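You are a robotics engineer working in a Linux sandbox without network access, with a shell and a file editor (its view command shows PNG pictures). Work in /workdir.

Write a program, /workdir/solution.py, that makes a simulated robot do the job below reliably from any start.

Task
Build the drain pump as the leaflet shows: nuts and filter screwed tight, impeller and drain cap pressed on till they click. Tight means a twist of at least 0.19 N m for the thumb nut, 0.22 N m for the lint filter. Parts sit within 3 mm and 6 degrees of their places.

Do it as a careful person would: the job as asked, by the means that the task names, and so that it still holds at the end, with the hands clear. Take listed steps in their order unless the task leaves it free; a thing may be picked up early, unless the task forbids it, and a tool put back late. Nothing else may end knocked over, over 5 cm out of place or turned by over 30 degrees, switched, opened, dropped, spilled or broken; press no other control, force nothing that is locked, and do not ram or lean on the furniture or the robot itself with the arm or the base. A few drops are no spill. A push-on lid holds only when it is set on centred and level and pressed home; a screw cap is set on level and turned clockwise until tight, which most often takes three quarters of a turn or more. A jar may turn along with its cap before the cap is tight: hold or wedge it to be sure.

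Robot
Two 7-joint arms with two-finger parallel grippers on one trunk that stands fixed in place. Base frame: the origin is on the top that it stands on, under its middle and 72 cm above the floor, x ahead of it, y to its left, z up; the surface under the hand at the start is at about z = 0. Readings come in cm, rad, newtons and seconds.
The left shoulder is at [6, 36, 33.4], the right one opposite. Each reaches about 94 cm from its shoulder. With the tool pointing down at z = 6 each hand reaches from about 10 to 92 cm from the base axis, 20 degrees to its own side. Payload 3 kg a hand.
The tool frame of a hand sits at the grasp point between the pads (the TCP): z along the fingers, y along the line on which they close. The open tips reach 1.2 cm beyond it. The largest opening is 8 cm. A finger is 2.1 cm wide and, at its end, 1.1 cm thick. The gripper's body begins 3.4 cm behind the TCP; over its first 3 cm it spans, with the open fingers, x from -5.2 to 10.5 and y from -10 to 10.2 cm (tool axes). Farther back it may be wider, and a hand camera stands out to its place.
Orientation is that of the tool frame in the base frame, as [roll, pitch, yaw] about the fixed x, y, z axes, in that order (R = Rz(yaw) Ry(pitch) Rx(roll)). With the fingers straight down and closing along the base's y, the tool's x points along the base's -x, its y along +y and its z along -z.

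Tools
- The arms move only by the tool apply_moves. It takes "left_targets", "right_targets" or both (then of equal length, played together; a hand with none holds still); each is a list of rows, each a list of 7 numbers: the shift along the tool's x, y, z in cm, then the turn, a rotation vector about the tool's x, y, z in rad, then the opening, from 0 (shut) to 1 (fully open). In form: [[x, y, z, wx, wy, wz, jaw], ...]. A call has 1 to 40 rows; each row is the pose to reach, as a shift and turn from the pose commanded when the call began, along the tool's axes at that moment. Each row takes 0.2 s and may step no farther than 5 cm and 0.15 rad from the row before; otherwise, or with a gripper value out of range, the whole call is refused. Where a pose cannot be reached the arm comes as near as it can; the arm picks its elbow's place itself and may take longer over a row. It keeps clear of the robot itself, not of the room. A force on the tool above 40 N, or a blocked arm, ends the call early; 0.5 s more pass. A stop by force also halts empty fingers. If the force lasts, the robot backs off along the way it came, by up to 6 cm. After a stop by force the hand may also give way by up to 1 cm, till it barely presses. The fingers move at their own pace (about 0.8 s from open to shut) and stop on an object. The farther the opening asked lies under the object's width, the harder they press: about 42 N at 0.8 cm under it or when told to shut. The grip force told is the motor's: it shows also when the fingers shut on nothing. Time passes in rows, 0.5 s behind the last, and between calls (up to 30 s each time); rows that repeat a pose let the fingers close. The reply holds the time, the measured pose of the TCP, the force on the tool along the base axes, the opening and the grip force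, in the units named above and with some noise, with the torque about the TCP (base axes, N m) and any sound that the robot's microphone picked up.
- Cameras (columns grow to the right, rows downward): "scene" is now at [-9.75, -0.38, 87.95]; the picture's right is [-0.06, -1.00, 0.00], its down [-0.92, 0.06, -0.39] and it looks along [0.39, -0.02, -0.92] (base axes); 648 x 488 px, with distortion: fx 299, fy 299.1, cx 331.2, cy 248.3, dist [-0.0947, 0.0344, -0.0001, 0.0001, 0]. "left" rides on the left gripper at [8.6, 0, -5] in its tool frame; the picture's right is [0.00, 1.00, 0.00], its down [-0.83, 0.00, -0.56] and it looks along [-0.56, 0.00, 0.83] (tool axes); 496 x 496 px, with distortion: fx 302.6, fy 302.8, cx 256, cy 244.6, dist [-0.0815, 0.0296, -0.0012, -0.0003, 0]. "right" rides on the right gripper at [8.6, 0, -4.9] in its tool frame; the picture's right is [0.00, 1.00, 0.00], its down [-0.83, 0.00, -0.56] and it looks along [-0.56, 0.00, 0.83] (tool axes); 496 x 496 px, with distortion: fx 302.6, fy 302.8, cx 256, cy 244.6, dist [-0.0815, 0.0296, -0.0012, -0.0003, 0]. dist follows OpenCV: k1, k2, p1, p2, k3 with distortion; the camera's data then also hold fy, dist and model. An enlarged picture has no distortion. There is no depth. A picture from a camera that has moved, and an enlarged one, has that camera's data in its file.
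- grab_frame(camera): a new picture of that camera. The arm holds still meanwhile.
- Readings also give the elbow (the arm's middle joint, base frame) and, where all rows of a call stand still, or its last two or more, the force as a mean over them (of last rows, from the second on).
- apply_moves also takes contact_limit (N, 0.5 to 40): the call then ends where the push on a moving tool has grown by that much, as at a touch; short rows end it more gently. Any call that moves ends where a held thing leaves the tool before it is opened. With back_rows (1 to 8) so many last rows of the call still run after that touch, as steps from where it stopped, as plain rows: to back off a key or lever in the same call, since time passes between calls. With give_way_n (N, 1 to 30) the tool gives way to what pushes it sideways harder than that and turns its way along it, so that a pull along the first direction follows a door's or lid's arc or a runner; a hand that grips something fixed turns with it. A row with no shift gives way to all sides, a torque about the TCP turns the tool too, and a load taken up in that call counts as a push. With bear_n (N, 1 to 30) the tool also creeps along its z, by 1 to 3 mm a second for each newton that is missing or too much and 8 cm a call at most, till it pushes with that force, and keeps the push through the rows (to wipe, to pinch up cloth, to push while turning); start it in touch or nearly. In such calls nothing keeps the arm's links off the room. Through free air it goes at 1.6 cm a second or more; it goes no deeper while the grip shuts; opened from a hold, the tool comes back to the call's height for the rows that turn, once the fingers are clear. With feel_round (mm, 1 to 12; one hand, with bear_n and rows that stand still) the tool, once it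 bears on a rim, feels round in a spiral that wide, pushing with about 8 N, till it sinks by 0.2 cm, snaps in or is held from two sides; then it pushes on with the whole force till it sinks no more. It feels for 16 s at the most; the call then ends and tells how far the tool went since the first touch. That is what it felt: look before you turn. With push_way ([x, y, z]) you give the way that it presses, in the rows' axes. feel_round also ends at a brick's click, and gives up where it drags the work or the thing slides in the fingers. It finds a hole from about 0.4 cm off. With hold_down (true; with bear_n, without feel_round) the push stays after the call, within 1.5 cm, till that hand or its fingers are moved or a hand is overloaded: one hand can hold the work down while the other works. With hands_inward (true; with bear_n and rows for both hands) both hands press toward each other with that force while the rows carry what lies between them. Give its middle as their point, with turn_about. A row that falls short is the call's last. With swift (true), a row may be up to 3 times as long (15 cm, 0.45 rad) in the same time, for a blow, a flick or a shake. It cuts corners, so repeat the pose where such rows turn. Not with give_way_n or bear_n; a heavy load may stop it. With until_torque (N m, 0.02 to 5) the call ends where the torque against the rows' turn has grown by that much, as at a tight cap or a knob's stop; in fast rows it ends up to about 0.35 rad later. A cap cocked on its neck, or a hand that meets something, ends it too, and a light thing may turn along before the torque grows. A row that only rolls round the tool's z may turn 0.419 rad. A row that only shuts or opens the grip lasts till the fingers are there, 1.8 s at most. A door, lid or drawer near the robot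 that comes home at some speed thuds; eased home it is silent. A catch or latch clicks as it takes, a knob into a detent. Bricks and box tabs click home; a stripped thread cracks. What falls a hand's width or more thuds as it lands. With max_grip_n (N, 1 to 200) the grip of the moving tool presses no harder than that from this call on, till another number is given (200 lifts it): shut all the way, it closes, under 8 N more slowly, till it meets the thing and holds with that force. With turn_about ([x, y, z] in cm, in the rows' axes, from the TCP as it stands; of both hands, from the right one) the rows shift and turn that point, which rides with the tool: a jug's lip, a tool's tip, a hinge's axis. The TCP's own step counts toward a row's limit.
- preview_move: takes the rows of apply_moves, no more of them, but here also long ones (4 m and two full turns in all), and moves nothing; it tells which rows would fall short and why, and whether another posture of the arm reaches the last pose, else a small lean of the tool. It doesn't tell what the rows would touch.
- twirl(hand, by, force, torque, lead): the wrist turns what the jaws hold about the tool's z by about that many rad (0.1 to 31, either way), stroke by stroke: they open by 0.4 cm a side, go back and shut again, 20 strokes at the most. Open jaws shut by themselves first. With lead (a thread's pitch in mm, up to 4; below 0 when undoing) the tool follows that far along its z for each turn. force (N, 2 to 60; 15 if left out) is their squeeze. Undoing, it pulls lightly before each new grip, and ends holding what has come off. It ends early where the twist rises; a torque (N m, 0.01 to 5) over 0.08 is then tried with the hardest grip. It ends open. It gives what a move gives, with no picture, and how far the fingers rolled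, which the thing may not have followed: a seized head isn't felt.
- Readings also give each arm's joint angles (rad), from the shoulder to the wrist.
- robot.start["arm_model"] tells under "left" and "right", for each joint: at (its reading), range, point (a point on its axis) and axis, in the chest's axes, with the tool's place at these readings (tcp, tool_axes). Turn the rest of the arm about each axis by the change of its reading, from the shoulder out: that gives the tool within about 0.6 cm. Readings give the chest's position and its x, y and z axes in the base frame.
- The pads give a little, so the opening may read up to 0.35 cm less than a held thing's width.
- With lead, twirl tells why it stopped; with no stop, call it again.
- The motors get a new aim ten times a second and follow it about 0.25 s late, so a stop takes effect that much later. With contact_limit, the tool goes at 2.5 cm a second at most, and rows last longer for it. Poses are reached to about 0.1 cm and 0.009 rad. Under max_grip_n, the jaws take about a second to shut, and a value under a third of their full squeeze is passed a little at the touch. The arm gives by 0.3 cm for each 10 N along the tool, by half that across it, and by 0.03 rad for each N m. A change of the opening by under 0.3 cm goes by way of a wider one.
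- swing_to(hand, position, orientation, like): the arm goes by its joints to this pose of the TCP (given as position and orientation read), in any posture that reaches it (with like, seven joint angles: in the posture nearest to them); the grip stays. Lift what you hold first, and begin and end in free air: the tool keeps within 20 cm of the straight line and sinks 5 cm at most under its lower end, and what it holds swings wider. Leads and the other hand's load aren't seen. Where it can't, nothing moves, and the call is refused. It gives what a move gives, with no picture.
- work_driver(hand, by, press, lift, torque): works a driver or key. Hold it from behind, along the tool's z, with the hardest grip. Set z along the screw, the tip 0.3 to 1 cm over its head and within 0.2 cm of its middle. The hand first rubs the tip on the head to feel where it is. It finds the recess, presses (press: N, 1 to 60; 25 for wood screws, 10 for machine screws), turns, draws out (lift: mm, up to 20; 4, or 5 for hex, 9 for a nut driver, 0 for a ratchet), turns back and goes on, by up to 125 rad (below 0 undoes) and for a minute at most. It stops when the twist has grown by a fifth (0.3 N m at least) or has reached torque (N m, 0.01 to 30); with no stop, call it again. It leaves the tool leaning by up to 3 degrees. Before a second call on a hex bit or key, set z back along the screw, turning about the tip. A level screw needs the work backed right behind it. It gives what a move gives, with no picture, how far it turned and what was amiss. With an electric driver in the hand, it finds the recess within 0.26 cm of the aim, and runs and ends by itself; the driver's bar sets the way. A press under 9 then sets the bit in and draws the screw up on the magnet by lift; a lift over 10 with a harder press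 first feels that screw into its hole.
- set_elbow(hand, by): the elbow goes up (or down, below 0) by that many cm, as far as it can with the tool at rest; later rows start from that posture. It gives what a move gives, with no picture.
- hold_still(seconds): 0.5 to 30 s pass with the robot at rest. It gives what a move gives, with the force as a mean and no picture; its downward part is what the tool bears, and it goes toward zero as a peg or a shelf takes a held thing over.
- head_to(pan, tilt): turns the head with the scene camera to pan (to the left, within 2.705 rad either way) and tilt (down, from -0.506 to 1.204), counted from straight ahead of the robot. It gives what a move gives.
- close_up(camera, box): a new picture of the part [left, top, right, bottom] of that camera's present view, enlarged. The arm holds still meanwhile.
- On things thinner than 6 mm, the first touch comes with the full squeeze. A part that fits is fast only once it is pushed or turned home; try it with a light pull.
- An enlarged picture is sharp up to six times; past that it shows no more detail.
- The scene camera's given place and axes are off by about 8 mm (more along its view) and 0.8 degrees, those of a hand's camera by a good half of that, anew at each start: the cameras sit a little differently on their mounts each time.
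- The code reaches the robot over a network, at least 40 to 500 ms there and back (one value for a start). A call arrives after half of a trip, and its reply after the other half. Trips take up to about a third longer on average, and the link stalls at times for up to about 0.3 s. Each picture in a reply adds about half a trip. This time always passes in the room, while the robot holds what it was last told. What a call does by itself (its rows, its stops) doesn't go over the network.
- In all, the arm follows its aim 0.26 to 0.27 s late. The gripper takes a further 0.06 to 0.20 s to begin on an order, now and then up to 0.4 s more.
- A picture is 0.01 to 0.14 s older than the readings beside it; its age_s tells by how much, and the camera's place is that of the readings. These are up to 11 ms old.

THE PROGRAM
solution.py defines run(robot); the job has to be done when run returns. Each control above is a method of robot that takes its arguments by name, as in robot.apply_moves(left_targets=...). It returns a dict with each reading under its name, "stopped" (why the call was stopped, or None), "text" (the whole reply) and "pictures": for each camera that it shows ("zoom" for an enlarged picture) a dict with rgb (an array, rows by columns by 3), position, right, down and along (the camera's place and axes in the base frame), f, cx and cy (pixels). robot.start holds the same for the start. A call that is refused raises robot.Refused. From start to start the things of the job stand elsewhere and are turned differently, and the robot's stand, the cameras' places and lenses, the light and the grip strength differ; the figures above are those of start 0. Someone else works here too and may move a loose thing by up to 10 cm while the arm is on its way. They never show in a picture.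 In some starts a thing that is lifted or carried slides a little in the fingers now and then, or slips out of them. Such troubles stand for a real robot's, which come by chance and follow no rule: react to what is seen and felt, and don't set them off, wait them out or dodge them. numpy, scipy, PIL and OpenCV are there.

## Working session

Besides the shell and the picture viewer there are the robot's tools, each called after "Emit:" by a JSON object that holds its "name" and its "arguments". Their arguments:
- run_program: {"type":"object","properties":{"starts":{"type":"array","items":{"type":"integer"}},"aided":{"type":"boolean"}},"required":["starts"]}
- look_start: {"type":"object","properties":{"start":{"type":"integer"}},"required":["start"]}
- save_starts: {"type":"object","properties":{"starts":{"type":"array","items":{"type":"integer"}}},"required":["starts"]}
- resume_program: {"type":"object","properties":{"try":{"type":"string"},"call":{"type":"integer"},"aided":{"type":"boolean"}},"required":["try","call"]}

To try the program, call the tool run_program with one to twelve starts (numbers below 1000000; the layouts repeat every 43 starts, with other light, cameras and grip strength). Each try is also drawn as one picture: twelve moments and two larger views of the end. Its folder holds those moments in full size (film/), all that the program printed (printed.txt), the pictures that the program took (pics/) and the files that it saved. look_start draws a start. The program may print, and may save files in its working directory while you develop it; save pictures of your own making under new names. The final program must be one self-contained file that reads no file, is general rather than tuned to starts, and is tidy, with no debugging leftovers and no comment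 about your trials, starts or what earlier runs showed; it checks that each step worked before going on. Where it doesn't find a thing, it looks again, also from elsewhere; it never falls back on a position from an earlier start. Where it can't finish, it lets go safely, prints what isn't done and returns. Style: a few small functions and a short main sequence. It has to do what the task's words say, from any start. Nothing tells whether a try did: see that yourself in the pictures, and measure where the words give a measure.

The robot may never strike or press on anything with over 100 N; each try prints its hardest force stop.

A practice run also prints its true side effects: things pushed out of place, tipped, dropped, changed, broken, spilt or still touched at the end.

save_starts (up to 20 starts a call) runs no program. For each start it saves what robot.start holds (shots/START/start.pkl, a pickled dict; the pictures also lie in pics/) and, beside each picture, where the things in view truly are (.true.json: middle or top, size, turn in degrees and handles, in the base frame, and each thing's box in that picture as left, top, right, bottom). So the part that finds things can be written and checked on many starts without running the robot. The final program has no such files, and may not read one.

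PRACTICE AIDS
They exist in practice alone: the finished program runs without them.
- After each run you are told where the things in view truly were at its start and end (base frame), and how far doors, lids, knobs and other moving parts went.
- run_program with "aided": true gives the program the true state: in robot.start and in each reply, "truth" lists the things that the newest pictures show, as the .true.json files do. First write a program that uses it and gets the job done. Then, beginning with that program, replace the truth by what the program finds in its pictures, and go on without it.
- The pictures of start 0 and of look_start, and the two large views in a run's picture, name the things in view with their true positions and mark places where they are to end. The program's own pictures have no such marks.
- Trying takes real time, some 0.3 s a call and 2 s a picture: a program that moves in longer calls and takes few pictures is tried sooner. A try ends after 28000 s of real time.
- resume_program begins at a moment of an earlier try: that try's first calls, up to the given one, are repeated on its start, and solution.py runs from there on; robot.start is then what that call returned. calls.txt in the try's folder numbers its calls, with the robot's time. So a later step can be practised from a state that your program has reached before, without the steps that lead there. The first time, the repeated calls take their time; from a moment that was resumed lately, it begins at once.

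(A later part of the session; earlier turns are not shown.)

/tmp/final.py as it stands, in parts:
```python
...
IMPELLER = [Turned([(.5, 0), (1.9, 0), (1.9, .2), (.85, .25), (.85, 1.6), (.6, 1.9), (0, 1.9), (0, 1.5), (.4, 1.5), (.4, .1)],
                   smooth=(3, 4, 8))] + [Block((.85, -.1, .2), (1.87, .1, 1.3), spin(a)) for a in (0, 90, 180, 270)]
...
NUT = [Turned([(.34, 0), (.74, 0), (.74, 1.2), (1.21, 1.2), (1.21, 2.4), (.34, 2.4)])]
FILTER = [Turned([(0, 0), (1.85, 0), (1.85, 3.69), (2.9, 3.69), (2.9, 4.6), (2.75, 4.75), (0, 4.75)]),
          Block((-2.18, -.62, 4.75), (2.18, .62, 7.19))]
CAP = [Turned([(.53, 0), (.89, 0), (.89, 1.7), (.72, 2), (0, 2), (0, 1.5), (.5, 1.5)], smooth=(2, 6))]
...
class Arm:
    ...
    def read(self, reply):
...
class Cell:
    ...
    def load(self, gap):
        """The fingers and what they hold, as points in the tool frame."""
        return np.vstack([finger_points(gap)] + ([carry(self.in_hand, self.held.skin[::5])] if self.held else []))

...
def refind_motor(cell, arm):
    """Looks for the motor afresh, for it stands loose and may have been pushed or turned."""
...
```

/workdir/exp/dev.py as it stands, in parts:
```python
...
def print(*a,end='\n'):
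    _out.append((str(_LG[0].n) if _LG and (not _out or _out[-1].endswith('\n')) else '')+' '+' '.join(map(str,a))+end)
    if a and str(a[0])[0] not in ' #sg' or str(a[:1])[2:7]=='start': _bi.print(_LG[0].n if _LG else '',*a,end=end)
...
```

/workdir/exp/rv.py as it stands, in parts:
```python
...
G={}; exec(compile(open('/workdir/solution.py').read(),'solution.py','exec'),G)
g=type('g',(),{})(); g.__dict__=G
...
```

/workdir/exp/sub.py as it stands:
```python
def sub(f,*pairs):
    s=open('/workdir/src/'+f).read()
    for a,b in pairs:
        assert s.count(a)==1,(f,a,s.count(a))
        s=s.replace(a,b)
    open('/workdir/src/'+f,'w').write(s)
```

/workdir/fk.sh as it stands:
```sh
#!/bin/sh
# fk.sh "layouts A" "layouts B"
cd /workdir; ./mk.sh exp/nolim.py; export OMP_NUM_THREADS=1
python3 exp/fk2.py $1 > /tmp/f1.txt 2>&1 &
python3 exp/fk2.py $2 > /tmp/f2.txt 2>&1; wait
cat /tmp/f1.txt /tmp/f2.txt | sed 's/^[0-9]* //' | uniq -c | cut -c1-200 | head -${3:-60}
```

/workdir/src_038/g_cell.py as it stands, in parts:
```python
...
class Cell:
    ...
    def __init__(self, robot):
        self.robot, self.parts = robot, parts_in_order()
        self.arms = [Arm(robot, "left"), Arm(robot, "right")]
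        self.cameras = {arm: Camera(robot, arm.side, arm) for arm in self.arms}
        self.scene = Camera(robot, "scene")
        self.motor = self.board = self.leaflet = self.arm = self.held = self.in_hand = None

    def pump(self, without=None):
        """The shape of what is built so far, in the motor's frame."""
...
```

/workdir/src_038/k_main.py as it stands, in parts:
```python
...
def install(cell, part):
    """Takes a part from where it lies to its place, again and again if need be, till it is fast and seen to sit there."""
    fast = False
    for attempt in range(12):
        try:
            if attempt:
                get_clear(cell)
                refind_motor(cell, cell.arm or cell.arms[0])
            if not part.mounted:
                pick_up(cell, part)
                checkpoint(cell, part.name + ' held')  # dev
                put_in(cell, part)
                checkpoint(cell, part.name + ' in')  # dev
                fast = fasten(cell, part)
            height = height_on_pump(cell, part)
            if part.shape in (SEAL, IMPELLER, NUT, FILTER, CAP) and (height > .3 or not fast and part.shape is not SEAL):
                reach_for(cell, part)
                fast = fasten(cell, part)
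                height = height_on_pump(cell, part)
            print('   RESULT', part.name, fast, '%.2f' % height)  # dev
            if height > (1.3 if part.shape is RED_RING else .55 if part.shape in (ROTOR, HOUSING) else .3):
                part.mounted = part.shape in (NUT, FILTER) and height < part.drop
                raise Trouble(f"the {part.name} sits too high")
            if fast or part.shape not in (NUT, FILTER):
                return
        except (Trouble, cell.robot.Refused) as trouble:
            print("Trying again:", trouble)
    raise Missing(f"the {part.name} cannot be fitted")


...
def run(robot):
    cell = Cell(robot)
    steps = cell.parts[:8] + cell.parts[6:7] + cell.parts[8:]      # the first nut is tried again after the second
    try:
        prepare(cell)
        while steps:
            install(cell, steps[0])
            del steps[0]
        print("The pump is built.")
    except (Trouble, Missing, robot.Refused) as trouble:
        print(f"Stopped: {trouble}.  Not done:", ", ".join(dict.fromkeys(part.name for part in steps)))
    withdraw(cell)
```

```bash
cd /workdir; cat > /tmp/t.py <<'EOF'
exec(open('/workdir/exp/rv.py').read())
import builtins; G['print']=lambda *a,**k: builtins.print('     ',*a)
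cell,view=load('038_start134',280); part=cell.parts[5]; part.mounted=part.lost=True; cell.held=None
it=iter((286,289,292,295)); G['look_from']=lambda *a,**k:view(next(it))
g.refind_motor(cell,cell.arm); print(cell.motor[:3,3])
part.lost=False; it=iter((286,289,292,295)); g.refind_motor(cell,cell.arm)
EOF
OMP_NUM_THREADS=1 python3 /tmp/t.py; timeout 540 ./fk.sh "0 16" "19 7 3"; python3 exp/final.py /tmp/final.py
```

```text
         refind 0.37 [30.48  1.97  0.99] 0.29
         refind 0.61 [30.47  2.01  0.99] 0.04
[30.47  2.01  0.99]
         refind 0.36 [30.48  1.97  0.99] 0.31
         refind 0.36 [30.48  1.98  0.99] 0.29
         refind 0.37 [30.48  1.98  0.99] 0.28
         refind 0.40 [30.5   1.98  0.99] 0.07
         refind 0.40 [30.5   1.98  0.99] 0.07
         refind 0.40 [30.5   1.98  0.99] 0.07
         refind 0.37 [30.5   1.98  0.99] 0.07
      1 layout 0
      1 The pump is built.
      1 calls 531 clock 704.8172128478847 real 125 cpu 123
      1  relays ['[48.  28.   0.4] 0 -0.15', '[46.  28.   0.9] 0 -0.15', '[ 32.   -14.     2.15] 0 -0.15', '[ 34.   -16.     2.25] 52 -0.15', '[ 34.   -16.     2.26] 33 -0.15']
      1 layout 16
      1 The pump is built.
      1 calls 459 clock 554.9502349324185 real 113 cpu 235
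      1  relays ['[ 44.   -24.     0.75] 0 -0.15', '[ 44.   -28.     3.54] 0 -0.15', '[24.  -4.   1.4] 0 -0.15', '[40.   -6.    1.82] 0 -0.15']
      1 layout 19
      1 The pump is built.
      1 calls 521 clock 654.8915960096646 real 170 cpu 169
      1  relays ['[32.   26.    1.75] 0 -0.15', '[38.   -6.    2.63] 113 -0.15', '[38.   -6.    2.15] 0 -0.15', '[40.   -6.    1.82] 0 -0.15', '[ 36.   -10.     4.55] 0 -0.15', '[24.   -6.    2.06] 10
      1 layout 7
      1 The pump is built.
      1 calls 417 clock 525.9849063564503 real 64 cpu 231
      1  relays ['[ 34.   -22.     4.55] 0 -0.15']
      1 layout 3
      2 !! row unreachable left [30.5   2.   22.83] [[ 0.95 -0.23 -0.    2.62 -0.    0.75 -6.38]]
      2 !! row unreachable left [30.5   2.   19.83] [[ 0.95 -0.16 -0.    2.64 -0.    0.66 -6.38]]
      2 !! row unreachable left [30.5   2.   22.83] [[ 0.95 -0.23 -0.    2.62 -0.    0.75 -6.49]]
      2 !! row unreachable left [30.5   2.   19.83] [[ 0.95 -0.16 -0.    2.64 -0.    0.66 -6.49]]
      1 The pump is built.
      1 calls 401 clock 479.8688512594102 real 53 cpu 284
      1  relays ['[ 34.   -16.     4.54] 0 -0.15']
unused def run
unused arg edges eye
undefined set()
lines 1651 longest 130 over130 0
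```

```bash
cd /workdir; cat > /tmp/ed.py <<'EOF'
exec(open('/workdir/exp/sub.py').read())
sub('g_cell.py',('''        self.motor = self.board = self.leaflet = self.arm = self.held = self.in_hand = None
''','''        self.motor = self.board = self.leaflet = self.arm = self.held = self.in_hand = None
        self.setbacks = Trouble, robot.Refused, ValueError, cv2.error      # the last two: a picture that cannot be fitted
'''))
s=open('/workdir/src/k_main.py').read()
s=s.replace('except (Trouble, cell.robot.Refused) as trouble','except cell.setbacks as trouble').replace('except (Trouble, Missing, robot.Refused) as trouble','except (Missing, *cell.setbacks) as trouble')
open('/workdir/src/k_main.py','w').write(s)
EOF
python3 /tmp/ed.py; ./mk.sh exp/nolim.py; OMP_NUM_THREADS=1 python3 exp/fk2.py 7 | tail -3; python3 exp/final.py solution.py; rm -rf src_039; cp -r src src_039; cp solution.py final_039.py; sed -n '/^def confirm/,/^def take/p;/^def put_in/,/^def height_on/p;/^def press_home/,/^def regrip/p;/^def install/,$p' solution.py
```

```text
447 The pump is built.
453 calls 453 clock 597.9222446490655 real 63 cpu 64
  relays ['[ 34.   -22.     4.55] 0 -0.15']
unused def run
unused arg edges eye
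undefined set()
lines 1652 longest 130 over130 0
def confirm(cell, part, views):
    """Tells whether a part shows in the first of some views, and fits it anew.  Drops views that disagree with that one."""
    part.place, others = polish(cell, part, views, part.place)[0], surroundings(cell, part, part.centre(), 6)
    score = refine(views[:1], part.shape, part.place, [.05] * 3 + [0] * 3, others)[1]
    if score < part.plain - .1:
        place, better = make_out(cell, part, views[:1], part.centre(), .5)
        if better > max(score + .1, part.plain - .1) and norm(part.centre(place) - part.centre()) < .7:
            part.place, score = place, better
            del views[1:]
    return score > .4


def approach(cell, part):
    """Looks at a part from nearer and nearer; ends with the open fingers over it, and gives the grip."""
    views = not part.lost and examine(cell, part) or search(cell, part)
    for _ in range(3):
        grip = plan_grip(cell, part) or make_room(cell, part)
        grip.arm.opening, seen, camera = grip.width + 1.2, part.place, cell.cameras[grip.arm]
        with trying(grip):
            cell.travel(grip.arm, [grip.tool], part=part)
            views = [camera.look(part.centre(), part.radius + 1.5), *(view for view in views if view.camera is camera)]
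            if not confirm(cell, part, views):
                raise Trouble(f"the {part.name} is not where it was just seen")
        if angle(seen[:3, 2], part.place[:3, 2]) < 5 and norm(part.centre(seen) - part.centre()) < .3:
            slid = np.maximum(part.centre() - part.centre(seen), (-1, -1, 0))
            turn = part.place @ inv(seen) if part.period > 1 and (grip.final or part.tilt < 1) else pose(slid)
            return Grip(grip.arm, turn @ grip.tool, grip.width, grip.final)
    raise Trouble(f"the pictures of the {part.name} do not agree")


def take(cell, part, grip):
def put_in(cell, part):
    """Lowers the held part into its place, and feels for the way where it catches."""
    arm = cell.arm
    for _ in range(3):
        seat, arm.clicked = line_up(cell, part), False
        for _ in range(2):
            goal = shift(*(arm.tool - seat)[:2, 3], part.drop - .05) @ seat
            cell.check(arm.go(goal, step=.25, hold=1, contact_limit=4), touch=True)
            if (arm.tool - seat)[2, 3] > part.drop + .15 and part.shape is not RED_RING:
                cell.check(arm.bear(5, feel_round=3), touch=True)
            if part.shape is RED_RING and (arm.tool - seat)[2, 3] < part.drop + .15:
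                settle(cell, shift(z=(arm.tool - seat)[2, 3]) @ seat, .06)
            *aside, height = (arm.tool - seat)[:3, 3]
            if height < max(part.drop + .15, .3) and norm(aside) < (.2 if part.shape is RED_RING else .6):
                part.place, part.mounted, cell.held = arm.tool @ cell.in_hand, True, None
                return
            if height > part.mouth - .25 or norm(aside) > .2:
                break
        arm.shunned.append(arm.tool)
        cell.move(shift(z=part.mouth + 2 - height) @ arm.tool, step=.5)
    raise Trouble(f"the {part.name} does not go in")


def height_on_pump(cell, part):
def press_home(cell):
    """Presses harder and harder, till the part under or between the fingers has clicked."""
    arm = cell.arm
    for force in 6, 12, 20, 28:
        arm.bear(force, 5)
        if arm.clicked:
            break
    return arm.clicked


def nudge_tight(arm, twist):
    """Turns on in small steps what the shut fingers hold, and tells whether the wrist has come to feel a twist."""
    felt = 0
    for _ in range(14):
        reply = arm.roll(.03, .02)
        felt = max(felt, abs(reply[arm.side + "_moment"][2]))
        if felt > twist or arm.roll_left() < 0:
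            break
    return felt > .85 * twist


def tighten_nut(cell):
    """Runs the nut between the fingers down its rod till it is tight.  One that is taken anew is tried first."""
    arm = cell.arm
    if arm.opening:
        arm.go(arm.tool, opening=0)
        if nudge_tight(arm, NUT_TWIST):
            return True
    for _ in range(6):
        reply = arm.read(cell.robot.twirl(hand=arm.side, by=12, force=15, torque=NUT_TWIST, lead=1))
        if reply["stopped"]:
            break
    return "rose to the torque" in (reply["stopped"] or "")


def regrip(cell):
def install(cell, part):
    """Takes a part from where it lies to its place, again and again if need be, till it is fast and seen to sit there."""
    fast = False
    for attempt in range(12):
        try:
            if attempt:
                get_clear(cell)
                refind_motor(cell, cell.arm or cell.arms[0])
            if not part.mounted:
                pick_up(cell, part)
                put_in(cell, part)
                fast = fasten(cell, part)
            height = height_on_pump(cell, part)
            if part.shape in (SEAL, IMPELLER, NUT, FILTER, CAP) and (height > .3 or not fast and part.shape is not SEAL):
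                reach_for(cell, part)
                fast = fasten(cell, part)
                height = height_on_pump(cell, part)
            if height > (1.3 if part.shape is RED_RING else .55 if part.shape in (ROTOR, HOUSING) else .3):
                part.mounted = part.shape in (NUT, FILTER) and height < part.drop
                raise Trouble(f"the {part.name} sits too high")
            if fast or part.shape not in (NUT, FILTER):
                return
        except cell.setbacks as trouble:
            print("Trying again:", trouble)
    raise Missing(f"the {part.name} cannot be fitted")


def withdraw(cell):
    """Puts down what the hand may still hold, and takes the arm away from the work."""
    for attempt in range(3):
        try:
            if attempt or cell.held:
                get_clear(cell)
            return cell.park()
        except cell.setbacks as trouble:
            print("Cannot withdraw:", trouble)


def run(robot):
    cell = Cell(robot)
    steps = cell.parts[:8] + cell.parts[6:7] + cell.parts[8:]      # the first nut is tried again after the second
    try:
        prepare(cell)
        while steps:
            install(cell, steps[0])
            del steps[0]
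        print("The pump is built.")
    except (Missing, *cell.setbacks) as trouble:
        print(f"Stopped: {trouble}.  Not done:", ", ".join(dict.fromkeys(part.name for part in steps)))
    withdraw(cell)
```

```bash
cd /workdir; head -5 runs/038_start140/calls.txt | cut -c1-300; sed -n '500,546p' runs/038_start140/calls.txt | cut -c1-260; ls runs/038_start140/pics | tail -4; cat runs/038_start140/pics/$(ls runs/038_start140/pics | grep json | tail -1) | head -c 600
```

```text
1 1.8 s apply_moves
2 3.0 s swing_to
3 5.3 s swing_to
4 8.3 s swing_to
5 10.6 s swing_to
500 1300.5 s swing_to
501 1301.7 s apply_moves
502 1302.0 s close_up
503 1313.9 s swing_to
504 1315.3 s apply_moves
505 1315.6 s close_up
506 1318.2 s apply_moves
507 1320.0 s apply_moves
508 1321.2 s apply_moves
509 1322.4 s apply_moves
510 1323.8 s apply_moves
511 1325.0 s apply_moves
512 1327.8 s apply_moves
513 1330.2 s swing_to
514 1331.4 s apply_moves
515 1331.7 s close_up
516 1332.3 s close_up
517 1337.2 s apply_moves
518 1337.5 s close_up
519 1338.1 s close_up
520 1340.8 s apply_moves
521 1342.0 s apply_moves
522 1343.2 s apply_moves
523 1344.5 s apply_moves
524 1345.7 s apply_moves
525 1346.9 s apply_moves
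526 1348.3 s apply_moves
527 1351.4 s apply_moves
528 1353.2 s apply_moves
529 1355.0 s apply_moves
530 1356.0 s apply_moves
531 1358.2 s apply_moves
532 1359.8 s apply_moves
533 1360.1 s close_up
534 1360.5 s close_up
535 1364.3 s apply_moves
536 1368.8 s swing_to
537 1370.0 s apply_moves
538 1370.2 s close_up
539 1370.7 s close_up
540 1371.1 s close_up
541 1376.9 s swing_to
542 1379.4 s swing_to
543 1381.8 s swing_to
544 1385.0 s swing_to
545 1386.3 s apply_moves
594_zoom.json
594_zoom.png
595_zoom.json
595_zoom.png
{"position": [19.6, -5.38, 31.07], "right": [-0.5049, 0.8632, 0.0057], "down": [0.7154, 0.4148, 0.5622], "along": [0.4829, 0.288, -0.827], "f": 1516.1, "cx": 258.2, "cy": 513.5, "age_s": 0.024}
```

```bash
cd /workdir; cat > /tmp/ed.py <<'EOF'
exec(open('/workdir/exp/sub.py').read())
sub('k_main.py',('''            if fast or part.shape not in (NUT, FILTER):
                return
''','''            if fast or part.shape not in (NUT, FILTER):
                return report(part, height, fast)
'''),('''def install(cell, part):''','''def report(part, height, fast):
    state = "tight" if part.shape in (NUT, FILTER) else "in"
    if part.shape in (IMPELLER, CAP):
        state = "clicked home" if fast else "pressed on, but no click was heard"
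    print(f"{part.name}: {state}, {10 * height:+.1f} mm from its seat")


def install(cell, part):'''))
EOF
python3 /tmp/ed.py; ./mk.sh exp/nolim.py; OMP_NUM_THREADS=1 python3 exp/fk2.py 7 | tail -13; python3 exp/final.py solution.py; rm -rf src_039; cp -r src src_039; cp solution.py final_039.py; python3 -c "import solution"; rm -rf __pycache__
```

```text
76 rotor: in, +0.0 mm from its seat
111 bearing: in, +0.0 mm from its seat
170 impeller: pressed on, but no click was heard, +0.0 mm from its seat
196 red seal: in, +0.0 mm from its seat
231 housing: in, +0.0 mm from its seat
257 left nut: tight, +0.0 mm from its seat
284 right nut: tight, +0.0 mm from its seat
298 left nut: tight, +0.0 mm from its seat
386 filter: tight, +0.0 mm from its seat
412 drain cap: clicked home, +0.0 mm from its seat
412 The pump is built.
418 calls 418 clock 528.6222166470288 real 62 cpu 64
  relays ['[ 34.   -22.     4.55] 0 -0.15']
unused def run
unused arg edges eye
undefined set()
lines 1659 longest 130 over130 0
```

Emit:
{"name": "run_program", "arguments": {"starts": [25,26,27,36,37,38,39,40,41,42]}}

```text
start 25: the program ran to its end; ended at 1452 s after 538 calls; force stops 0; side effects: none; picture: runs/039_start25/film.png
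truly, at the start (base frame, cm): magnet rotor middle [32.3, 34.1, 4.5], turned -109.0 degrees; brass bearing middle [42.4, 3.8, 1.8], turned 162.0 degrees; shaft seal middle [16.7, 23.6, 0.5], turned -45.0 degrees; red housing seal middle [33.5, 28.5, 2.0], turned -90.0 degrees; pump housing middle [38.2, -9.0, 5.1], turned -90.0 degrees; green filter seal middle [40.9, 32.0, 2.0], turned -90.0 degrees; thumb nut middle [35.6, -22.7, 2.2], turned 58.0 degrees; thumb nut middle [16.3, -21.9, 1.2], turned 45.0 degrees; impeller middle [15.4, 4.1, 1.0], turned 148.0 degrees; lint filter middle [26.7, -18.3, 4.6], turned -130.0 degrees; drain cap middle [28.6, -25.0, 1.0], turned 95.0 degrees; pump leaflet middle [62.2, 5.2, 13.3], turned -90.0 degrees
truly, at the end (base frame, cm): pump housing middle [30.3, 7.1, 11.7], turned -91.0 degrees; green filter seal middle [30.0, 7.0, 15.3], turned -24.0 degrees; thumb nut middle [30.0, 2.5, 16.3], turned 151.0 degrees; thumb nut middle [30.1, 11.7, 16.3], turned -36.0 degrees; lint filter middle [30.0, 7.1, 15.5], turned -122.0 degrees; drain cap middle [26.6, 3.9, 11.9], turned 99.0 degrees
rotor: in, +0.6 mm from its seat
bearing: in, +0.5 mm from its seat
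shaft seal: in, +0.1 mm from its seat
impeller: clicked home, +0.9 mm from its seat
red seal: in, +0.1 mm from its seat
housing: in, -0.2 mm from its seat
left nut: tight, -0.2 mm from its seat
right nut: tight, -0.3 mm from its seat
left nut: tight, -0.1 mm from its seat
green seal: in, -0.1 mm from its seat
filter: tight, +0.3 mm from its seat
drain cap: clicked home, +0.1 mm from its seat
The pump is built.

start 26: the program ran to its end; ended at 1516 s after 598 calls; force stops 0; side effects: none; picture: runs/039_start26/film.png
truly, at the start (base frame, cm): magnet rotor middle [43.2, -10.0, 4.5], turned 129.0 degrees; brass bearing middle [16.5, -3.7, 0.8], turned 94.0 degrees; red housing seal middle [33.5, 18.5, 2.0], turned -90.0 degrees; pump housing middle [38.3, -19.0, 5.1], turned -90.0 degrees; green filter seal middle [40.9, 22.0, 2.0], turned -90.0 degrees; thumb nut middle [43.2, 5.1, 2.2], turned -15.0 degrees; thumb nut middle [30.5, -33.9, 2.2], turned 82.0 degrees; impeller middle [18.6, 18.3, 1.5], turned -157.0 degrees; lint filter middle [22.7, -31.8, 4.6], turned -1.0 degrees; drain cap middle [18.1, -18.9, 1.0], turned 179.0 degrees; pump leaflet middle [57.7, -9.8, 13.3], turned -87.0 degrees; pump motor middle [31.7, -3.0, 8.7], turned -90.0 degrees
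truly, at the end (base frame, cm): pump housing middle [30.5, -3.1, 11.7], turned -91.0 degrees; thumb nut middle [30.2, -7.6, 16.3], turned 145.0 degrees; thumb nut middle [30.4, 1.6, 16.3], turned -34.0 degrees; lint filter middle [30.2, -3.1, 15.5], turned 10.0 degrees; drain cap middle [26.9, -6.3, 11.9], turned 28.0 degrees
truly, parts that move: door lever turns from 0 (shut) to 40 (open) degrees: -0 at the start, -0 to -0 on the way, -0 at the end
rotor: in, +0.1 mm from its seat
bearing: in, +0.1 mm from its seat
shaft seal: in, +0.2 mm from its seat
impeller: clicked home, +0.8 mm from its seat
red seal: in, +0.2 mm from its seat
housing: in, -0.4 mm from its seat
left nut: tight, -0.3 mm from its seat
right nut: tight, +0.2 mm from its seat
left nut: tight, -0.1 mm from its seat
green seal: in, +0.1 mm from its seat
filter: tight, +0.3 mm from its seat
drain cap: clicked home, +0.2 mm from its seat
The pump is built.

start 27: the program ran to its end; ended at 2478 s after 901 calls; force stops 0; side effects: none; picture: runs/039_start27/film.png
truly, at the start (base frame, cm): magnet rotor middle [49.5, 27.1, 3.5], turned -77.0 degrees; brass bearing middle [24.2, 31.1, 1.8], turned -179.0 degrees; shaft seal middle [18.9, 21.7, 0.9], turned 40.0 degrees; red housing seal middle [33.5, 23.5, 2.0], turned -90.0 degrees; pump housing middle [40.8, -19.3, 5.1], turned 93.0 degrees; green filter seal middle [40.9, 27.0, 2.0], turned -90.0 degrees; thumb nut middle [44.1, 6.5, 2.2], turned -5.0 degrees; thumb nut middle [22.9, 6.8, 2.2], turned -94.0 degrees; impeller middle [16.6, 6.9, 1.0], turned 42.0 degrees; lint filter middle [19.1, -33.2, 2.8], turned -1.0 degrees; drain cap middle [27.0, -17.6, 2.0], turned -73.0 degrees; pump leaflet middle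 [61.2, -4.8, 13.3], turned -92.0 degrees
truly, at the end (base frame, cm): magnet rotor middle [30.5, 2.0, 6.7], turned -136.0 degrees; red housing seal middle [30.4, 1.9, 7.4], turned -139.0 degrees; pump housing middle [30.7, 2.0, 11.7], turned -91.0 degrees; green filter seal middle [30.4, 2.1, 15.3], turned -32.0 degrees; thumb nut middle [30.4, -2.6, 16.3], turned 62.0 degrees; thumb nut middle [30.5, 6.6, 16.3], turned 81.0 degrees; lint filter middle [19.1, -33.2, 2.8], turned -1.0 degrees; drain cap middle [27.0, -17.6, 2.0], turned -73.0 degrees
truly, parts that move: door lever turns from 0 (shut) to 40 (open) degrees: -0 at the start, -0 to -0 on the way, -0 at the end; brown mailer right inner wall turns from 90 (shut) to 0 (open) degrees: 0 at the start, 0 to 0 on the way, 0 at the end
rotor: in, +0.5 mm from its seat
bearing: in, +0.2 mm from its seat
Trying again: the shaft seal slipped out of the fingers
shaft seal: in, +0.5 mm from its seat
impeller: clicked home, +0.8 mm from its seat
red seal: in, +0.2 mm from its seat
Trying again: the housing slipped out of the fingers
housing: in, +0.0 mm from its seat
left nut: tight, -0.7 mm from its seat
right nut: tight, +0.1 mm from its seat
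left nut: tight, -0.5 mm from its seat
green seal: in, -0.3 mm from its seat
Trying again: there is no room for the fingers at the filter
Trying again: there is no room for the fingers at the filter
Trying again: there is no room for the fingers at the filter
Trying again: there is no room for the fingers at the filter
Trying again: there is no room for the fingers at the filter
Trying again: there is no room for the fingers at the filter
Trying again: there is no room for the fingers at the filter
Trying again: there is no room for the fingers at the filter
Trying again: there is no room for the fingers at the filter
Trying again: there is no room for the fingers at the filter
Trying again: there is no room for the fingers at the filter
Trying again: there is no room for the fingers at the filter
Stopped: the filter cannot be fitted.  Not done: filter, drain cap

start 36: the program ran to its end; ended at 1297 s after 567 calls; force stops 0; side effects: none; picture: runs/039_start36/film.png
truly, at the start (base frame, cm): magnet rotor middle [44.0, 14.7, 4.5], turned -101.0 degrees; brass bearing middle [35.0, 40.2, 1.8], turned 162.0 degrees; shaft seal middle [10.3, 17.8, 0.5], turned -113.0 degrees; red housing seal middle [33.5, 33.5, 2.0], turned -90.0 degrees; pump housing middle [36.4, -21.6, 4.5], turned 167.0 degrees; green filter seal middle [40.9, 37.0, 2.0], turned -90.0 degrees; thumb nut middle [20.2, 10.0, 2.2], turned -1.0 degrees; thumb nut middle [29.8, -7.1, 2.2], turned -81.0 degrees; impeller middle [29.4, 43.9, 1.7], turned 125.0 degrees; lint filter middle [18.2, -20.5, 3.6], turned 56.0 degrees; drain cap middle [30.6, -3.2, 2.0], turned 93.0 degrees; pump leaflet middle [57.9, 14.7, 13.3], turned -86.0 degrees; pump motor middle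 [31.7, 12.0, 8.7], turned -90.0 degrees; blue work board middle [32.5, 12.0, 1.0], turned -90.0 degrees
truly, at the end (base frame, cm): brass bearing middle [30.5, 12.0, 7.4], turned 150.0 degrees; red housing seal middle [30.5, 11.9, 7.4], turned -138.0 degrees; pump housing middle [30.7, 11.9, 11.7], turned -90.0 degrees; green filter seal middle [30.5, 11.9, 15.3], turned -98.0 degrees; thumb nut middle [30.5, 7.4, 16.4], turned -111.0 degrees; thumb nut middle [30.5, 16.6, 16.3], turned 166.0 degrees; lint filter middle [30.4, 11.9, 15.5], turned 73.0 degrees; drain cap middle [27.1, 8.6, 12.0], turned -32.0 degrees
rotor: in, +0.3 mm from its seat
bearing: in, +0.4 mm from its seat
shaft seal: in, +0.4 mm from its seat
impeller: clicked home, +0.9 mm from its seat
red seal: in, +0.0 mm from its seat
housing: in, +0.1 mm from its seat
left nut: tight, -0.6 mm from its seat
right nut: tight, +0.0 mm from its seat
left nut: tight, -0.6 mm from its seat
green seal: in, +0.2 mm from its seat
filter: tight, +0.3 mm from its seat
drain cap: clicked home, +0.3 mm from its seat
The pump is built.

start 37: the program ran to its end; ended at 726 s after 396 calls; force stops 14, the hardest at 56 N; side effects: pump housing is still touched; pump nut0 is still touched; picture: runs/039_start37/film.png
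truly, at the start (base frame, cm): magnet rotor middle [47.4, 31.6, 3.5], turned 163.0 degrees; brass bearing middle [16.7, 9.1, 0.8], turned 58.0 degrees; shaft seal middle [33.7, 38.6, 1.1], turned -8.0 degrees; red housing seal middle [33.5, 28.5, 2.0], turned -90.0 degrees; pump housing middle [39.6, -16.3, 5.1], turned 161.0 degrees; green filter seal middle [40.9, 32.0, 2.0], turned -90.0 degrees; thumb nut middle [29.9, -25.9, 1.2], turned 159.0 degrees; thumb nut middle [20.7, -13.9, 2.2], turned 163.0 degrees; impeller middle [21.0, 26.1, 2.0], turned -113.0 degrees; lint filter middle [17.5, -20.9, 3.6], turned 61.0 degrees; drain cap middle [30.6, -4.0, 2.0], turned -135.0 degrees; pump leaflet middle [60.6, 8.7, 13.3], turned -90.0 degrees; pump motor middle [31.7, 7.0, 8.7], turned -90.0 degrees
truly, at the end (base frame, cm): magnet rotor middle [34.4, -3.6, 7.9], turned 94.0 degrees; pump housing middle [35.2, -4.0, 12.8], turned 172.0 degrees; green filter seal middle [40.9, 32.0, 2.0], turned -90.0 degrees; thumb nut middle [35.0, -12.9, 13.5], turned 76.0 degrees; thumb nut middle [20.7, -13.9, 2.2], turned 163.0 degrees; lint filter middle [17.5, -20.9, 3.6], turned 61.0 degrees; pump motor middle [34.5, -4.8, 9.9], turned 172.0 degrees; blue work board middle [32.5, 7.0, 1.0], turned -90.0 degrees; pump leaflet middle [60.6, 8.7, 13.3], turned -90.0 degrees
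 the left nut has slid between the fingers
Trying again: stopped (left hand): the force on the tool passed its limit at 47 N (the readings are from after the stop); the commanded pose is now the measured one
Trying again: stopped (left hand): the force on the tool passed its limit at 40 N (the readings are from after the stop); the commanded pose is now the measured one
Trying again: stopped in row 4 (left hand): the force on the tool passed its limit at 40 N (the readings are from after the stop); the commanded pose is now the measured one
Trying again: stopped in row 4 (left hand): the force on the tool passed its limit at 40 N (the readings are from after the stop); the commanded pose is now the measured one
Trying again: stopped in row 4 (left hand): the force on the tool passed its limit at 49 N (the readings are from after the stop); the commanded pose is now the measured one
Trying again: stopped (left hand): the force on the tool passed its limit at 40 N (the readings are from after the stop); the commanded pose is now the measured one
Trying again: stopped (left hand): the force on the tool passed its limit at 40 N (the readings are from after the stop); the commanded pose is now the measured one
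Trying again: stopped (left hand): the force on the tool passed its limit at 40 N (the readings are from after the stop); the commanded pose is now the measured one
Trying again: stopped (left hand): the force on the tool passed its limit at 56 N (the readings are from after the stop); the commanded pose is now the measured one
Trying again: stopped (left hand): the force on the tool passed its limit at 40 N (the readings are from after the stop); the commanded pose is now the measured one
Trying again: stopped in row 4 (left hand): the force on the tool passed its limit at 41 N (the readings are from after the stop); the commanded pose is now the measured one
Stopped: the left nut cannot be fitted.  Not done: left nut, right nut, green seal, filter, drain cap
Cannot withdraw: stopped (left hand): the force on the tool passed its limit at 40 N (the readings are from after the stop); the commanded pose is now the measured one
Cannot withdraw: stopped (left hand): the force on the tool passed its limit at 53 N (the readings are from after the stop); the commanded pose is now the measured one
Cannot withdraw: stopped (left hand): the force on the tool passed its limit at 40 N (the readings are from after the stop); the commanded pose is now the measured one

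start 38: the program ran to its end; ended at 1269 s after 539 calls; force stops 0; side effects: none; picture: runs/039_start38/film.png
truly, at the start (base frame, cm): magnet rotor middle [44.9, 6.7, 4.5], turned -140.0 degrees; brass bearing middle [15.1, 9.3, 0.8], turned 89.0 degrees; shaft seal middle [18.6, 24.4, 0.5], turned -39.0 degrees; red housing seal middle [33.5, 23.5, 2.0], turned -90.0 degrees; pump housing middle [38.2, -14.0, 5.1], turned -90.0 degrees; green filter seal middle [40.9, 27.0, 2.0], turned -90.0 degrees; thumb nut middle [15.3, -3.6, 1.2], turned -138.0 degrees; thumb nut middle [33.6, -33.5, 1.2], turned -48.0 degrees; impeller middle [21.4, 4.9, 2.0], turned -156.0 degrees; lint filter middle [15.9, -20.3, 3.6], turned -146.0 degrees; drain cap middle [22.8, -26.9, 2.0], turned -24.0 degrees; pump leaflet middle [57.9, 3.5, 13.3], turned -91.0 degrees; pump motor middle [31.7, 2.0, 8.7], turned -90.0 degrees; blue work board middle [32.5, 2.0, 1.0], turned -90.0 degrees
truly, at the end (base frame, cm): magnet rotor middle [30.4, 2.1, 6.7], turned -170.0 degrees; red housing seal middle [30.4, 2.0, 7.4], turned -44.0 degrees; pump housing middle [30.6, 2.1, 11.6], turned -91.0 degrees; green filter seal middle [30.4, 2.1, 15.3], turned -14.0 degrees; thumb nut middle [30.4, 6.7, 16.3], turned 137.0 degrees; thumb nut middle [30.3, -2.5, 16.3], turned -19.0 degrees; lint filter middle [30.4, 2.1, 15.5], turned -128.0 degrees; drain cap middle [27.0, -1.1, 11.9], turned -166.0 degrees
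truly, parts that move: door lever turns from 0 (shut) to 40 (open) degrees: -0 at the start, -0 to -0 on the way, -0 at the end
rotor: in, +0.3 mm from its seat
bearing: in, +0.3 mm from its seat
shaft seal: in, +0.5 mm from its seat
impeller: clicked home, +1.2 mm from its seat
red seal: in, -0.3 mm from its seat
housing: in, -0.1 mm from its seat
left nut: tight, -0.7 mm from its seat
right nut: tight, -0.2 mm from its seat
left nut: tight, -0.1 mm from its seat
green seal: in, -0.5 mm from its seat
filter: tight, -0.3 mm from its seat
drain cap: clicked home, -0.3 mm from its seat
The pump is built.

start 39: the program ran to its end; ended at 1696 s after 624 calls; force stops 0; side effects: none; picture: runs/039_start39/film.png
truly, at the start (base frame, cm): magnet rotor middle [28.3, 24.0, 4.5], turned 93.0 degrees; brass bearing middle [15.4, 7.3, 0.8], turned 159.0 degrees; shaft seal middle [23.0, 22.7, 1.5], turned 140.0 degrees; red housing seal middle [33.5, 23.5, 2.0], turned -90.0 degrees; pump housing middle [33.1, -13.8, 5.1], turned 89.0 degrees; green filter seal middle [40.9, 27.0, 2.0], turned -90.0 degrees; thumb nut middle [40.4, -24.6, 2.2], turned -76.0 degrees; thumb nut middle [15.0, -5.4, 1.2], turned 156.0 degrees; impeller middle [21.6, 6.8, 2.0], turned 127.0 degrees; lint filter middle [27.2, -27.7, 4.6], turned -88.0 degrees; drain cap middle [18.5, -10.0, 0.9], turned -92.0 degrees; pump leaflet middle [56.9, 0.3, 13.3], turned -92.0 degrees; pump motor middle [31.7, 2.0, 8.7], turned -90.0 degrees; blue work board middle [32.5, 2.0, 1.0], turned -90.0 degrees
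truly, at the end (base frame, cm): pump housing middle [30.7, 2.0, 11.6], turned -90.0 degrees; thumb nut middle [30.5, -2.6, 16.3], turned -84.0 degrees; thumb nut middle [30.5, 6.6, 16.3], turned 36.0 degrees; lint filter middle [30.5, 2.0, 15.5], turned -89.0 degrees; drain cap middle [27.2, -1.3, 11.9], turned -151.0 degrees
truly, parts that move: door lever turns from 0 (shut) to 40 (open) degrees: -0 at the start, -0 to -0 on the way, -0 at the end
rotor: in, +0.3 mm from its seat
bearing: in, +0.5 mm from its seat
shaft seal: in, +0.4 mm from its seat
impeller: clicked home, +1.0 mm from its seat
red seal: in, +0.4 mm from its seat
housing: in, +0.1 mm from its seat
Trying again: the left nut is not where it was just seen
left nut: tight, -0.7 mm from its seat
right nut: tight, -0.4 mm from its seat
left nut: tight, -0.2 mm from its seat
green seal: in, -0.2 mm from its seat
filter: tight, +0.1 mm from its seat
drain cap: clicked home, +0.2 mm from its seat
The pump is built.

start 40: the program ran to its end; ended at 1533 s after 622 calls; force stops 0; side effects: none; picture: runs/039_start40/film.png
truly, at the start (base frame, cm): magnet rotor middle [20.8, -9.0, 4.5], turned -139.0 degrees; brass bearing middle [19.2, -18.1, 1.2], turned -119.0 degrees; shaft seal middle [24.5, -25.1, 1.5], turned -82.0 degrees; red housing seal middle [33.5, 13.5, 2.0], turned -90.0 degrees; pump housing middle [38.3, -24.0, 5.1], turned -90.0 degrees; green filter seal middle [40.9, 17.0, 2.0], turned -90.0 degrees; thumb nut middle [16.5, -3.8, 1.2], turned -76.0 degrees; thumb nut middle [29.6, -21.7, 2.2], turned 171.0 degrees; impeller middle [22.7, 15.2, 2.0], turned -84.0 degrees; drain cap middle [26.9, -41.9, 1.0], turned 21.0 degrees; pump leaflet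 middle [60.8, 0.1, 13.3], turned -94.0 degrees; pump motor middle [31.7, -8.0, 8.7], turned -90.0 degrees; blue work board middle [32.5, -8.0, 1.0], turned -90.0 degrees
truly, at the end (base frame, cm): pump housing middle [30.4, -8.0, 11.6], turned -91.0 degrees; green filter seal middle [30.1, -7.9, 15.3], turned -23.0 degrees; thumb nut middle [30.2, -12.6, 16.3], turned -66.0 degrees; thumb nut middle [30.3, -3.4, 16.3], turned -149.0 degrees; lint filter middle [30.2, -8.0, 15.5], turned 135.0 degrees; drain cap middle [26.8, -11.2, 11.9], turned 170.0 degrees
truly, parts that move: door lever turns from 0 (shut) to 40 (open) degrees: -0 at the start, -0 to -0 on the way, -0 at the end
rotor: in, +0.3 mm from its seat
bearing: in, +0.2 mm from its seat
shaft seal: in, -0.1 mm from its seat
impeller: clicked home, +0.9 mm from its seat
red seal: in, -0.1 mm from its seat
housing: in, -0.3 mm from its seat
Trying again: the left nut slipped out of the fingers
left nut: tight, -0.1 mm from its seat
right nut: tight, -0.3 mm from its seat
left nut: tight, -0.3 mm from its seat
green seal: in, -0.4 mm from its seat
filter: tight, +0.1 mm from its seat
drain cap: clicked home, -0.2 mm from its seat
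The pump is built.

start 41: the program ran to its end; ended at 1554 s after 583 calls; force stops 0; side effects: none; picture: runs/039_start41/film.png
truly, at the start (base frame, cm): magnet rotor middle [44.2, 13.3, 4.5], turned 150.0 degrees; brass bearing middle [24.7, 24.5, 1.8], turned -170.0 degrees; shaft seal middle [23.0, 3.8, 1.5], turned -120.0 degrees; red housing seal middle [33.5, 23.5, 2.0], turned -90.0 degrees; pump housing middle [38.3, -14.0, 5.1], turned -90.0 degrees; green filter seal middle [40.9, 27.0, 2.0], turned -90.0 degrees; thumb nut middle [23.3, 19.7, 2.2], turned 118.0 degrees; thumb nut middle [41.3, -28.5, 2.2], turned -46.0 degrees; impeller middle [42.8, 2.8, 2.0], turned 158.0 degrees; lint filter middle [17.2, -14.0, 3.6], turned -176.0 degrees; drain cap middle [16.6, -4.8, 1.0], turned -133.0 degrees; pump leaflet middle [59.2, -2.8, 13.3], turned -87.0 degrees; pump motor middle [31.7, 2.0, 8.7], turned -90.0 degrees; blue work board middle [32.5, 2.0, 1.0], turned -90.0 degrees
truly, at the end (base frame, cm): magnet rotor middle [30.4, 2.0, 6.7], turned 100.0 degrees; pump housing middle [30.5, 2.0, 11.6], turned -91.0 degrees; green filter seal middle [30.4, 2.0, 15.3], turned 8.0 degrees; thumb nut middle [30.3, -2.6, 16.3], turned 142.0 degrees; thumb nut middle [30.4, 6.6, 16.3], turned -94.0 degrees; lint filter middle [30.3, 2.0, 15.5], turned -169.0 degrees; drain cap middle [27.0, -1.3, 11.9], turned 166.0 degrees
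truly, parts that move: door lever turns from 0 (shut) to 40 (open) degrees: -0 at the start, -0 to -0 on the way, -0 at the end
rotor: in, +0.1 mm from its seat
bearing: in, +0.5 mm from its seat
shaft seal: in, +0.3 mm from its seat
Trying again: the impeller is not where it was just seen
impeller: clicked home, +0.8 mm from its seat
red seal: in, +0.1 mm from its seat
housing: in, -0.1 mm from its seat
left nut: tight, -0.7 mm from its seat
right nut: tight, -0.5 mm from its seat
left nut: tight, -0.5 mm from its seat
green seal: in, +0.1 mm from its seat
filter: tight, +0.2 mm from its seat
drain cap: clicked home, +0.2 mm from its seat
The pump is built.

start 42: the program ran to its end; ended at 5880 s after 1821 calls; force stops 0; side effects: none; picture: runs/039_start42/film.png
truly, at the start (base frame, cm): magnet rotor middle [15.4, 20.4, 3.5], turned 152.0 degrees; brass bearing middle [27.8, 17.3, 1.8], turned 47.0 degrees; shaft seal middle [18.5, 15.2, 0.5], turned -117.0 degrees; red housing seal middle [33.5, 23.5, 2.0], turned -90.0 degrees; pump housing middle [17.3, -21.6, 4.6], turned -100.0 degrees; green filter seal middle [40.9, 27.0, 2.0], turned -90.0 degrees; thumb nut middle [27.3, -27.2, 2.2], turned 147.0 degrees; thumb nut middle [41.7, 8.3, 2.2], turned 134.0 degrees; impeller middle [37.4, 36.3, 1.0], turned -42.0 degrees; lint filter middle [15.2, 1.1, 3.6], turned 67.0 degrees; drain cap middle [28.2, -31.6, 1.0], turned 154.0 degrees; pump leaflet middle [58.6, 3.1, 13.3], turned -94.0 degrees; pump motor middle [31.7, 2.0, 8.7], turned -90.0 degrees; blue work board middle [32.5, 2.0, 1.0], turned -90.0 degrees
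truly, at the end (base frame, cm): red housing seal middle [30.5, 2.0, 7.4], turned -32.0 degrees; pump housing middle [32.9, -15.2, 5.2], turned -121.0 degrees; green filter seal middle [40.9, 27.0, 2.0], turned -90.0 degrees; thumb nut middle [27.3, -27.2, 2.2], turned 147.0 degrees; thumb nut middle [41.7, 8.3, 2.2], turned 134.0 degrees; impeller middle [30.5, 2.0, 10.1], turned -57.0 degrees; lint filter middle [15.2, 1.1, 3.6], turned 67.0 degrees; drain cap middle [28.2, -31.6, 1.0], turned 154.0 degrees
truly, parts that move: door lever turns from 0 (shut) to 40 (open) degrees: -0 at the start, -0 to -0 on the way, -0 at the end
Trying again: the rotor slipped out of the fingers
rotor: in, +0.3 mm from its seat
bearing: in, +0.3 mm from its seat
shaft seal: in, +0.1 mm from its seat
impeller: clicked home, +0.9 mm from its seat
red seal: in, +0.2 mm from its seat
Trying again: the housing does not stand up
Trying again: the housing does not stand up
Trying again: the housing does not stand up
Trying again: the housing does not stand up
Trying again: the housing does not stand up
Trying again: the housing does not stand up
Trying again: the housing does not stand up
Trying again: the housing does not stand up
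Trying again: the housing does not stand up
Trying again: the housing does not stand up
Trying again: the housing does not stand up
Trying again: the housing does not stand up
Stopped: the housing cannot be fitted.  Not done: housing, left nut, right nut, green seal, filter, drain cap
```

```bash
cd /workdir; cat runs/039_start37/printed.txt | cut -c1-110 | head -14; awk '{print $1,$2,$4}' runs/039_start37/calls.txt | sed -n '325,396p' | tr '\n' ';'; echo; ls runs/039_start37/pics | grep png | tail -8; ls runs/039_start37/film
```

```text
rotor: in, +0.3 mm from its seat
bearing: in, +0.4 mm from its seat
shaft seal: in, +0.3 mm from its seat
impeller: clicked home, +1.1 mm from its seat
red seal: in, +0.5 mm from its seat
housing: in, +0.3 mm from its seat
Trying again: the left nut has slid between the fingers
Trying again: stopped (left hand): the force on the tool passed its limit at 47 N (the readings are from after
Trying again: stopped (left hand): the force on the tool passed its limit at 40 N (the readings are from after
Trying again: stopped in row 4 (left hand): the force on the tool passed its limit at 40 N (the readings are f
Trying again: stopped in row 4 (left hand): the force on the tool passed its limit at 40 N (the readings are f
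Trying again: stopped in row 4 (left hand): the force on the tool passed its limit at 49 N (the readings are f
Trying again: stopped (left hand): the force on the tool passed its limit at 40 N (the readings are from after
Trying again: stopped (left hand): the force on the tool passed its limit at 40 N (the readings are from after
325 593.5 swing_to;326 595.3 swing_to;327 597.1 swing_to;328 598.2 apply_moves;329 598.3 close_up;330 601.5 apply_moves;331 602.8 apply_moves;332 604.1 apply_moves;333 604.2 close_up;334 606.1 apply_moves;335 607.8 apply_moves;336 608.9 apply_moves;337 610.0 apply_moves;338 611.0 apply_moves;339 612.1 apply_moves;340 613.4 apply_moves;341 614.4 apply_moves;342 616.0 apply_moves;343 617.7 swing_to;344 619.5 swing_to;345 620.6 apply_moves;346 620.7 close_up;347 621.0 close_up;348 623.3 apply_moves;349 623.5 close_up;350 623.8 close_up;351 625.9 apply_moves;352 626.9 apply_moves;353 628.0 apply_moves;354 629.1 apply_moves;355 630.2 apply_moves;356 631.2 apply_moves;357 632.8 apply_moves;358 650.4 apply_moves;359 652.5 apply_moves;360 653.9 apply_moves;361 655.9 swing_to;362 656.9 apply_moves;363 657.0 close_up;364 660.8 apply_moves;365 665.0 swing_to;366 666.5 apply_moves;367 669.5 swing_to;368 670.3 apply_moves;369 671.8 apply_moves;370 674.7 apply_moves;371 676.2 apply_moves;372 679.1 apply_moves;373 680.5 apply_moves;374 683.6 apply_moves;375 684.5 apply_moves;376 686.0 apply_moves;377 688.8 swing_to;378 690.3 apply_moves;379 693.2 swing_to;380 694.0 apply_moves;381 695.5 apply_moves;382 698.5 swing_to;383 700.0 apply_moves;384 702.8 swing_to;385 703.7 apply_moves;386 705.1 apply_moves;387 708.0 swing_to;388 709.5 apply_moves;389 712.6 apply_moves;390 714.1 apply_moves;391 717.0 swing_to;392 718.5 apply_moves;393 721.3 swing_to;394 722.2 apply_moves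;395 723.7 apply_moves;396 726.4 swing_to;
357_zoom.png
371_zoom.png
375_zoom.png
388_zoom.png
389_zoom.png
391_zoom.png
392_zoom.png
406_zoom.png
00_0s.png
01_21s.png
02_56s.png
03_85s.png
04_135s.png
05_172s.png
06_227s.png
07_282s.png
08_365s.png
09_453s.png
10_597s.png
11_726s.png
```

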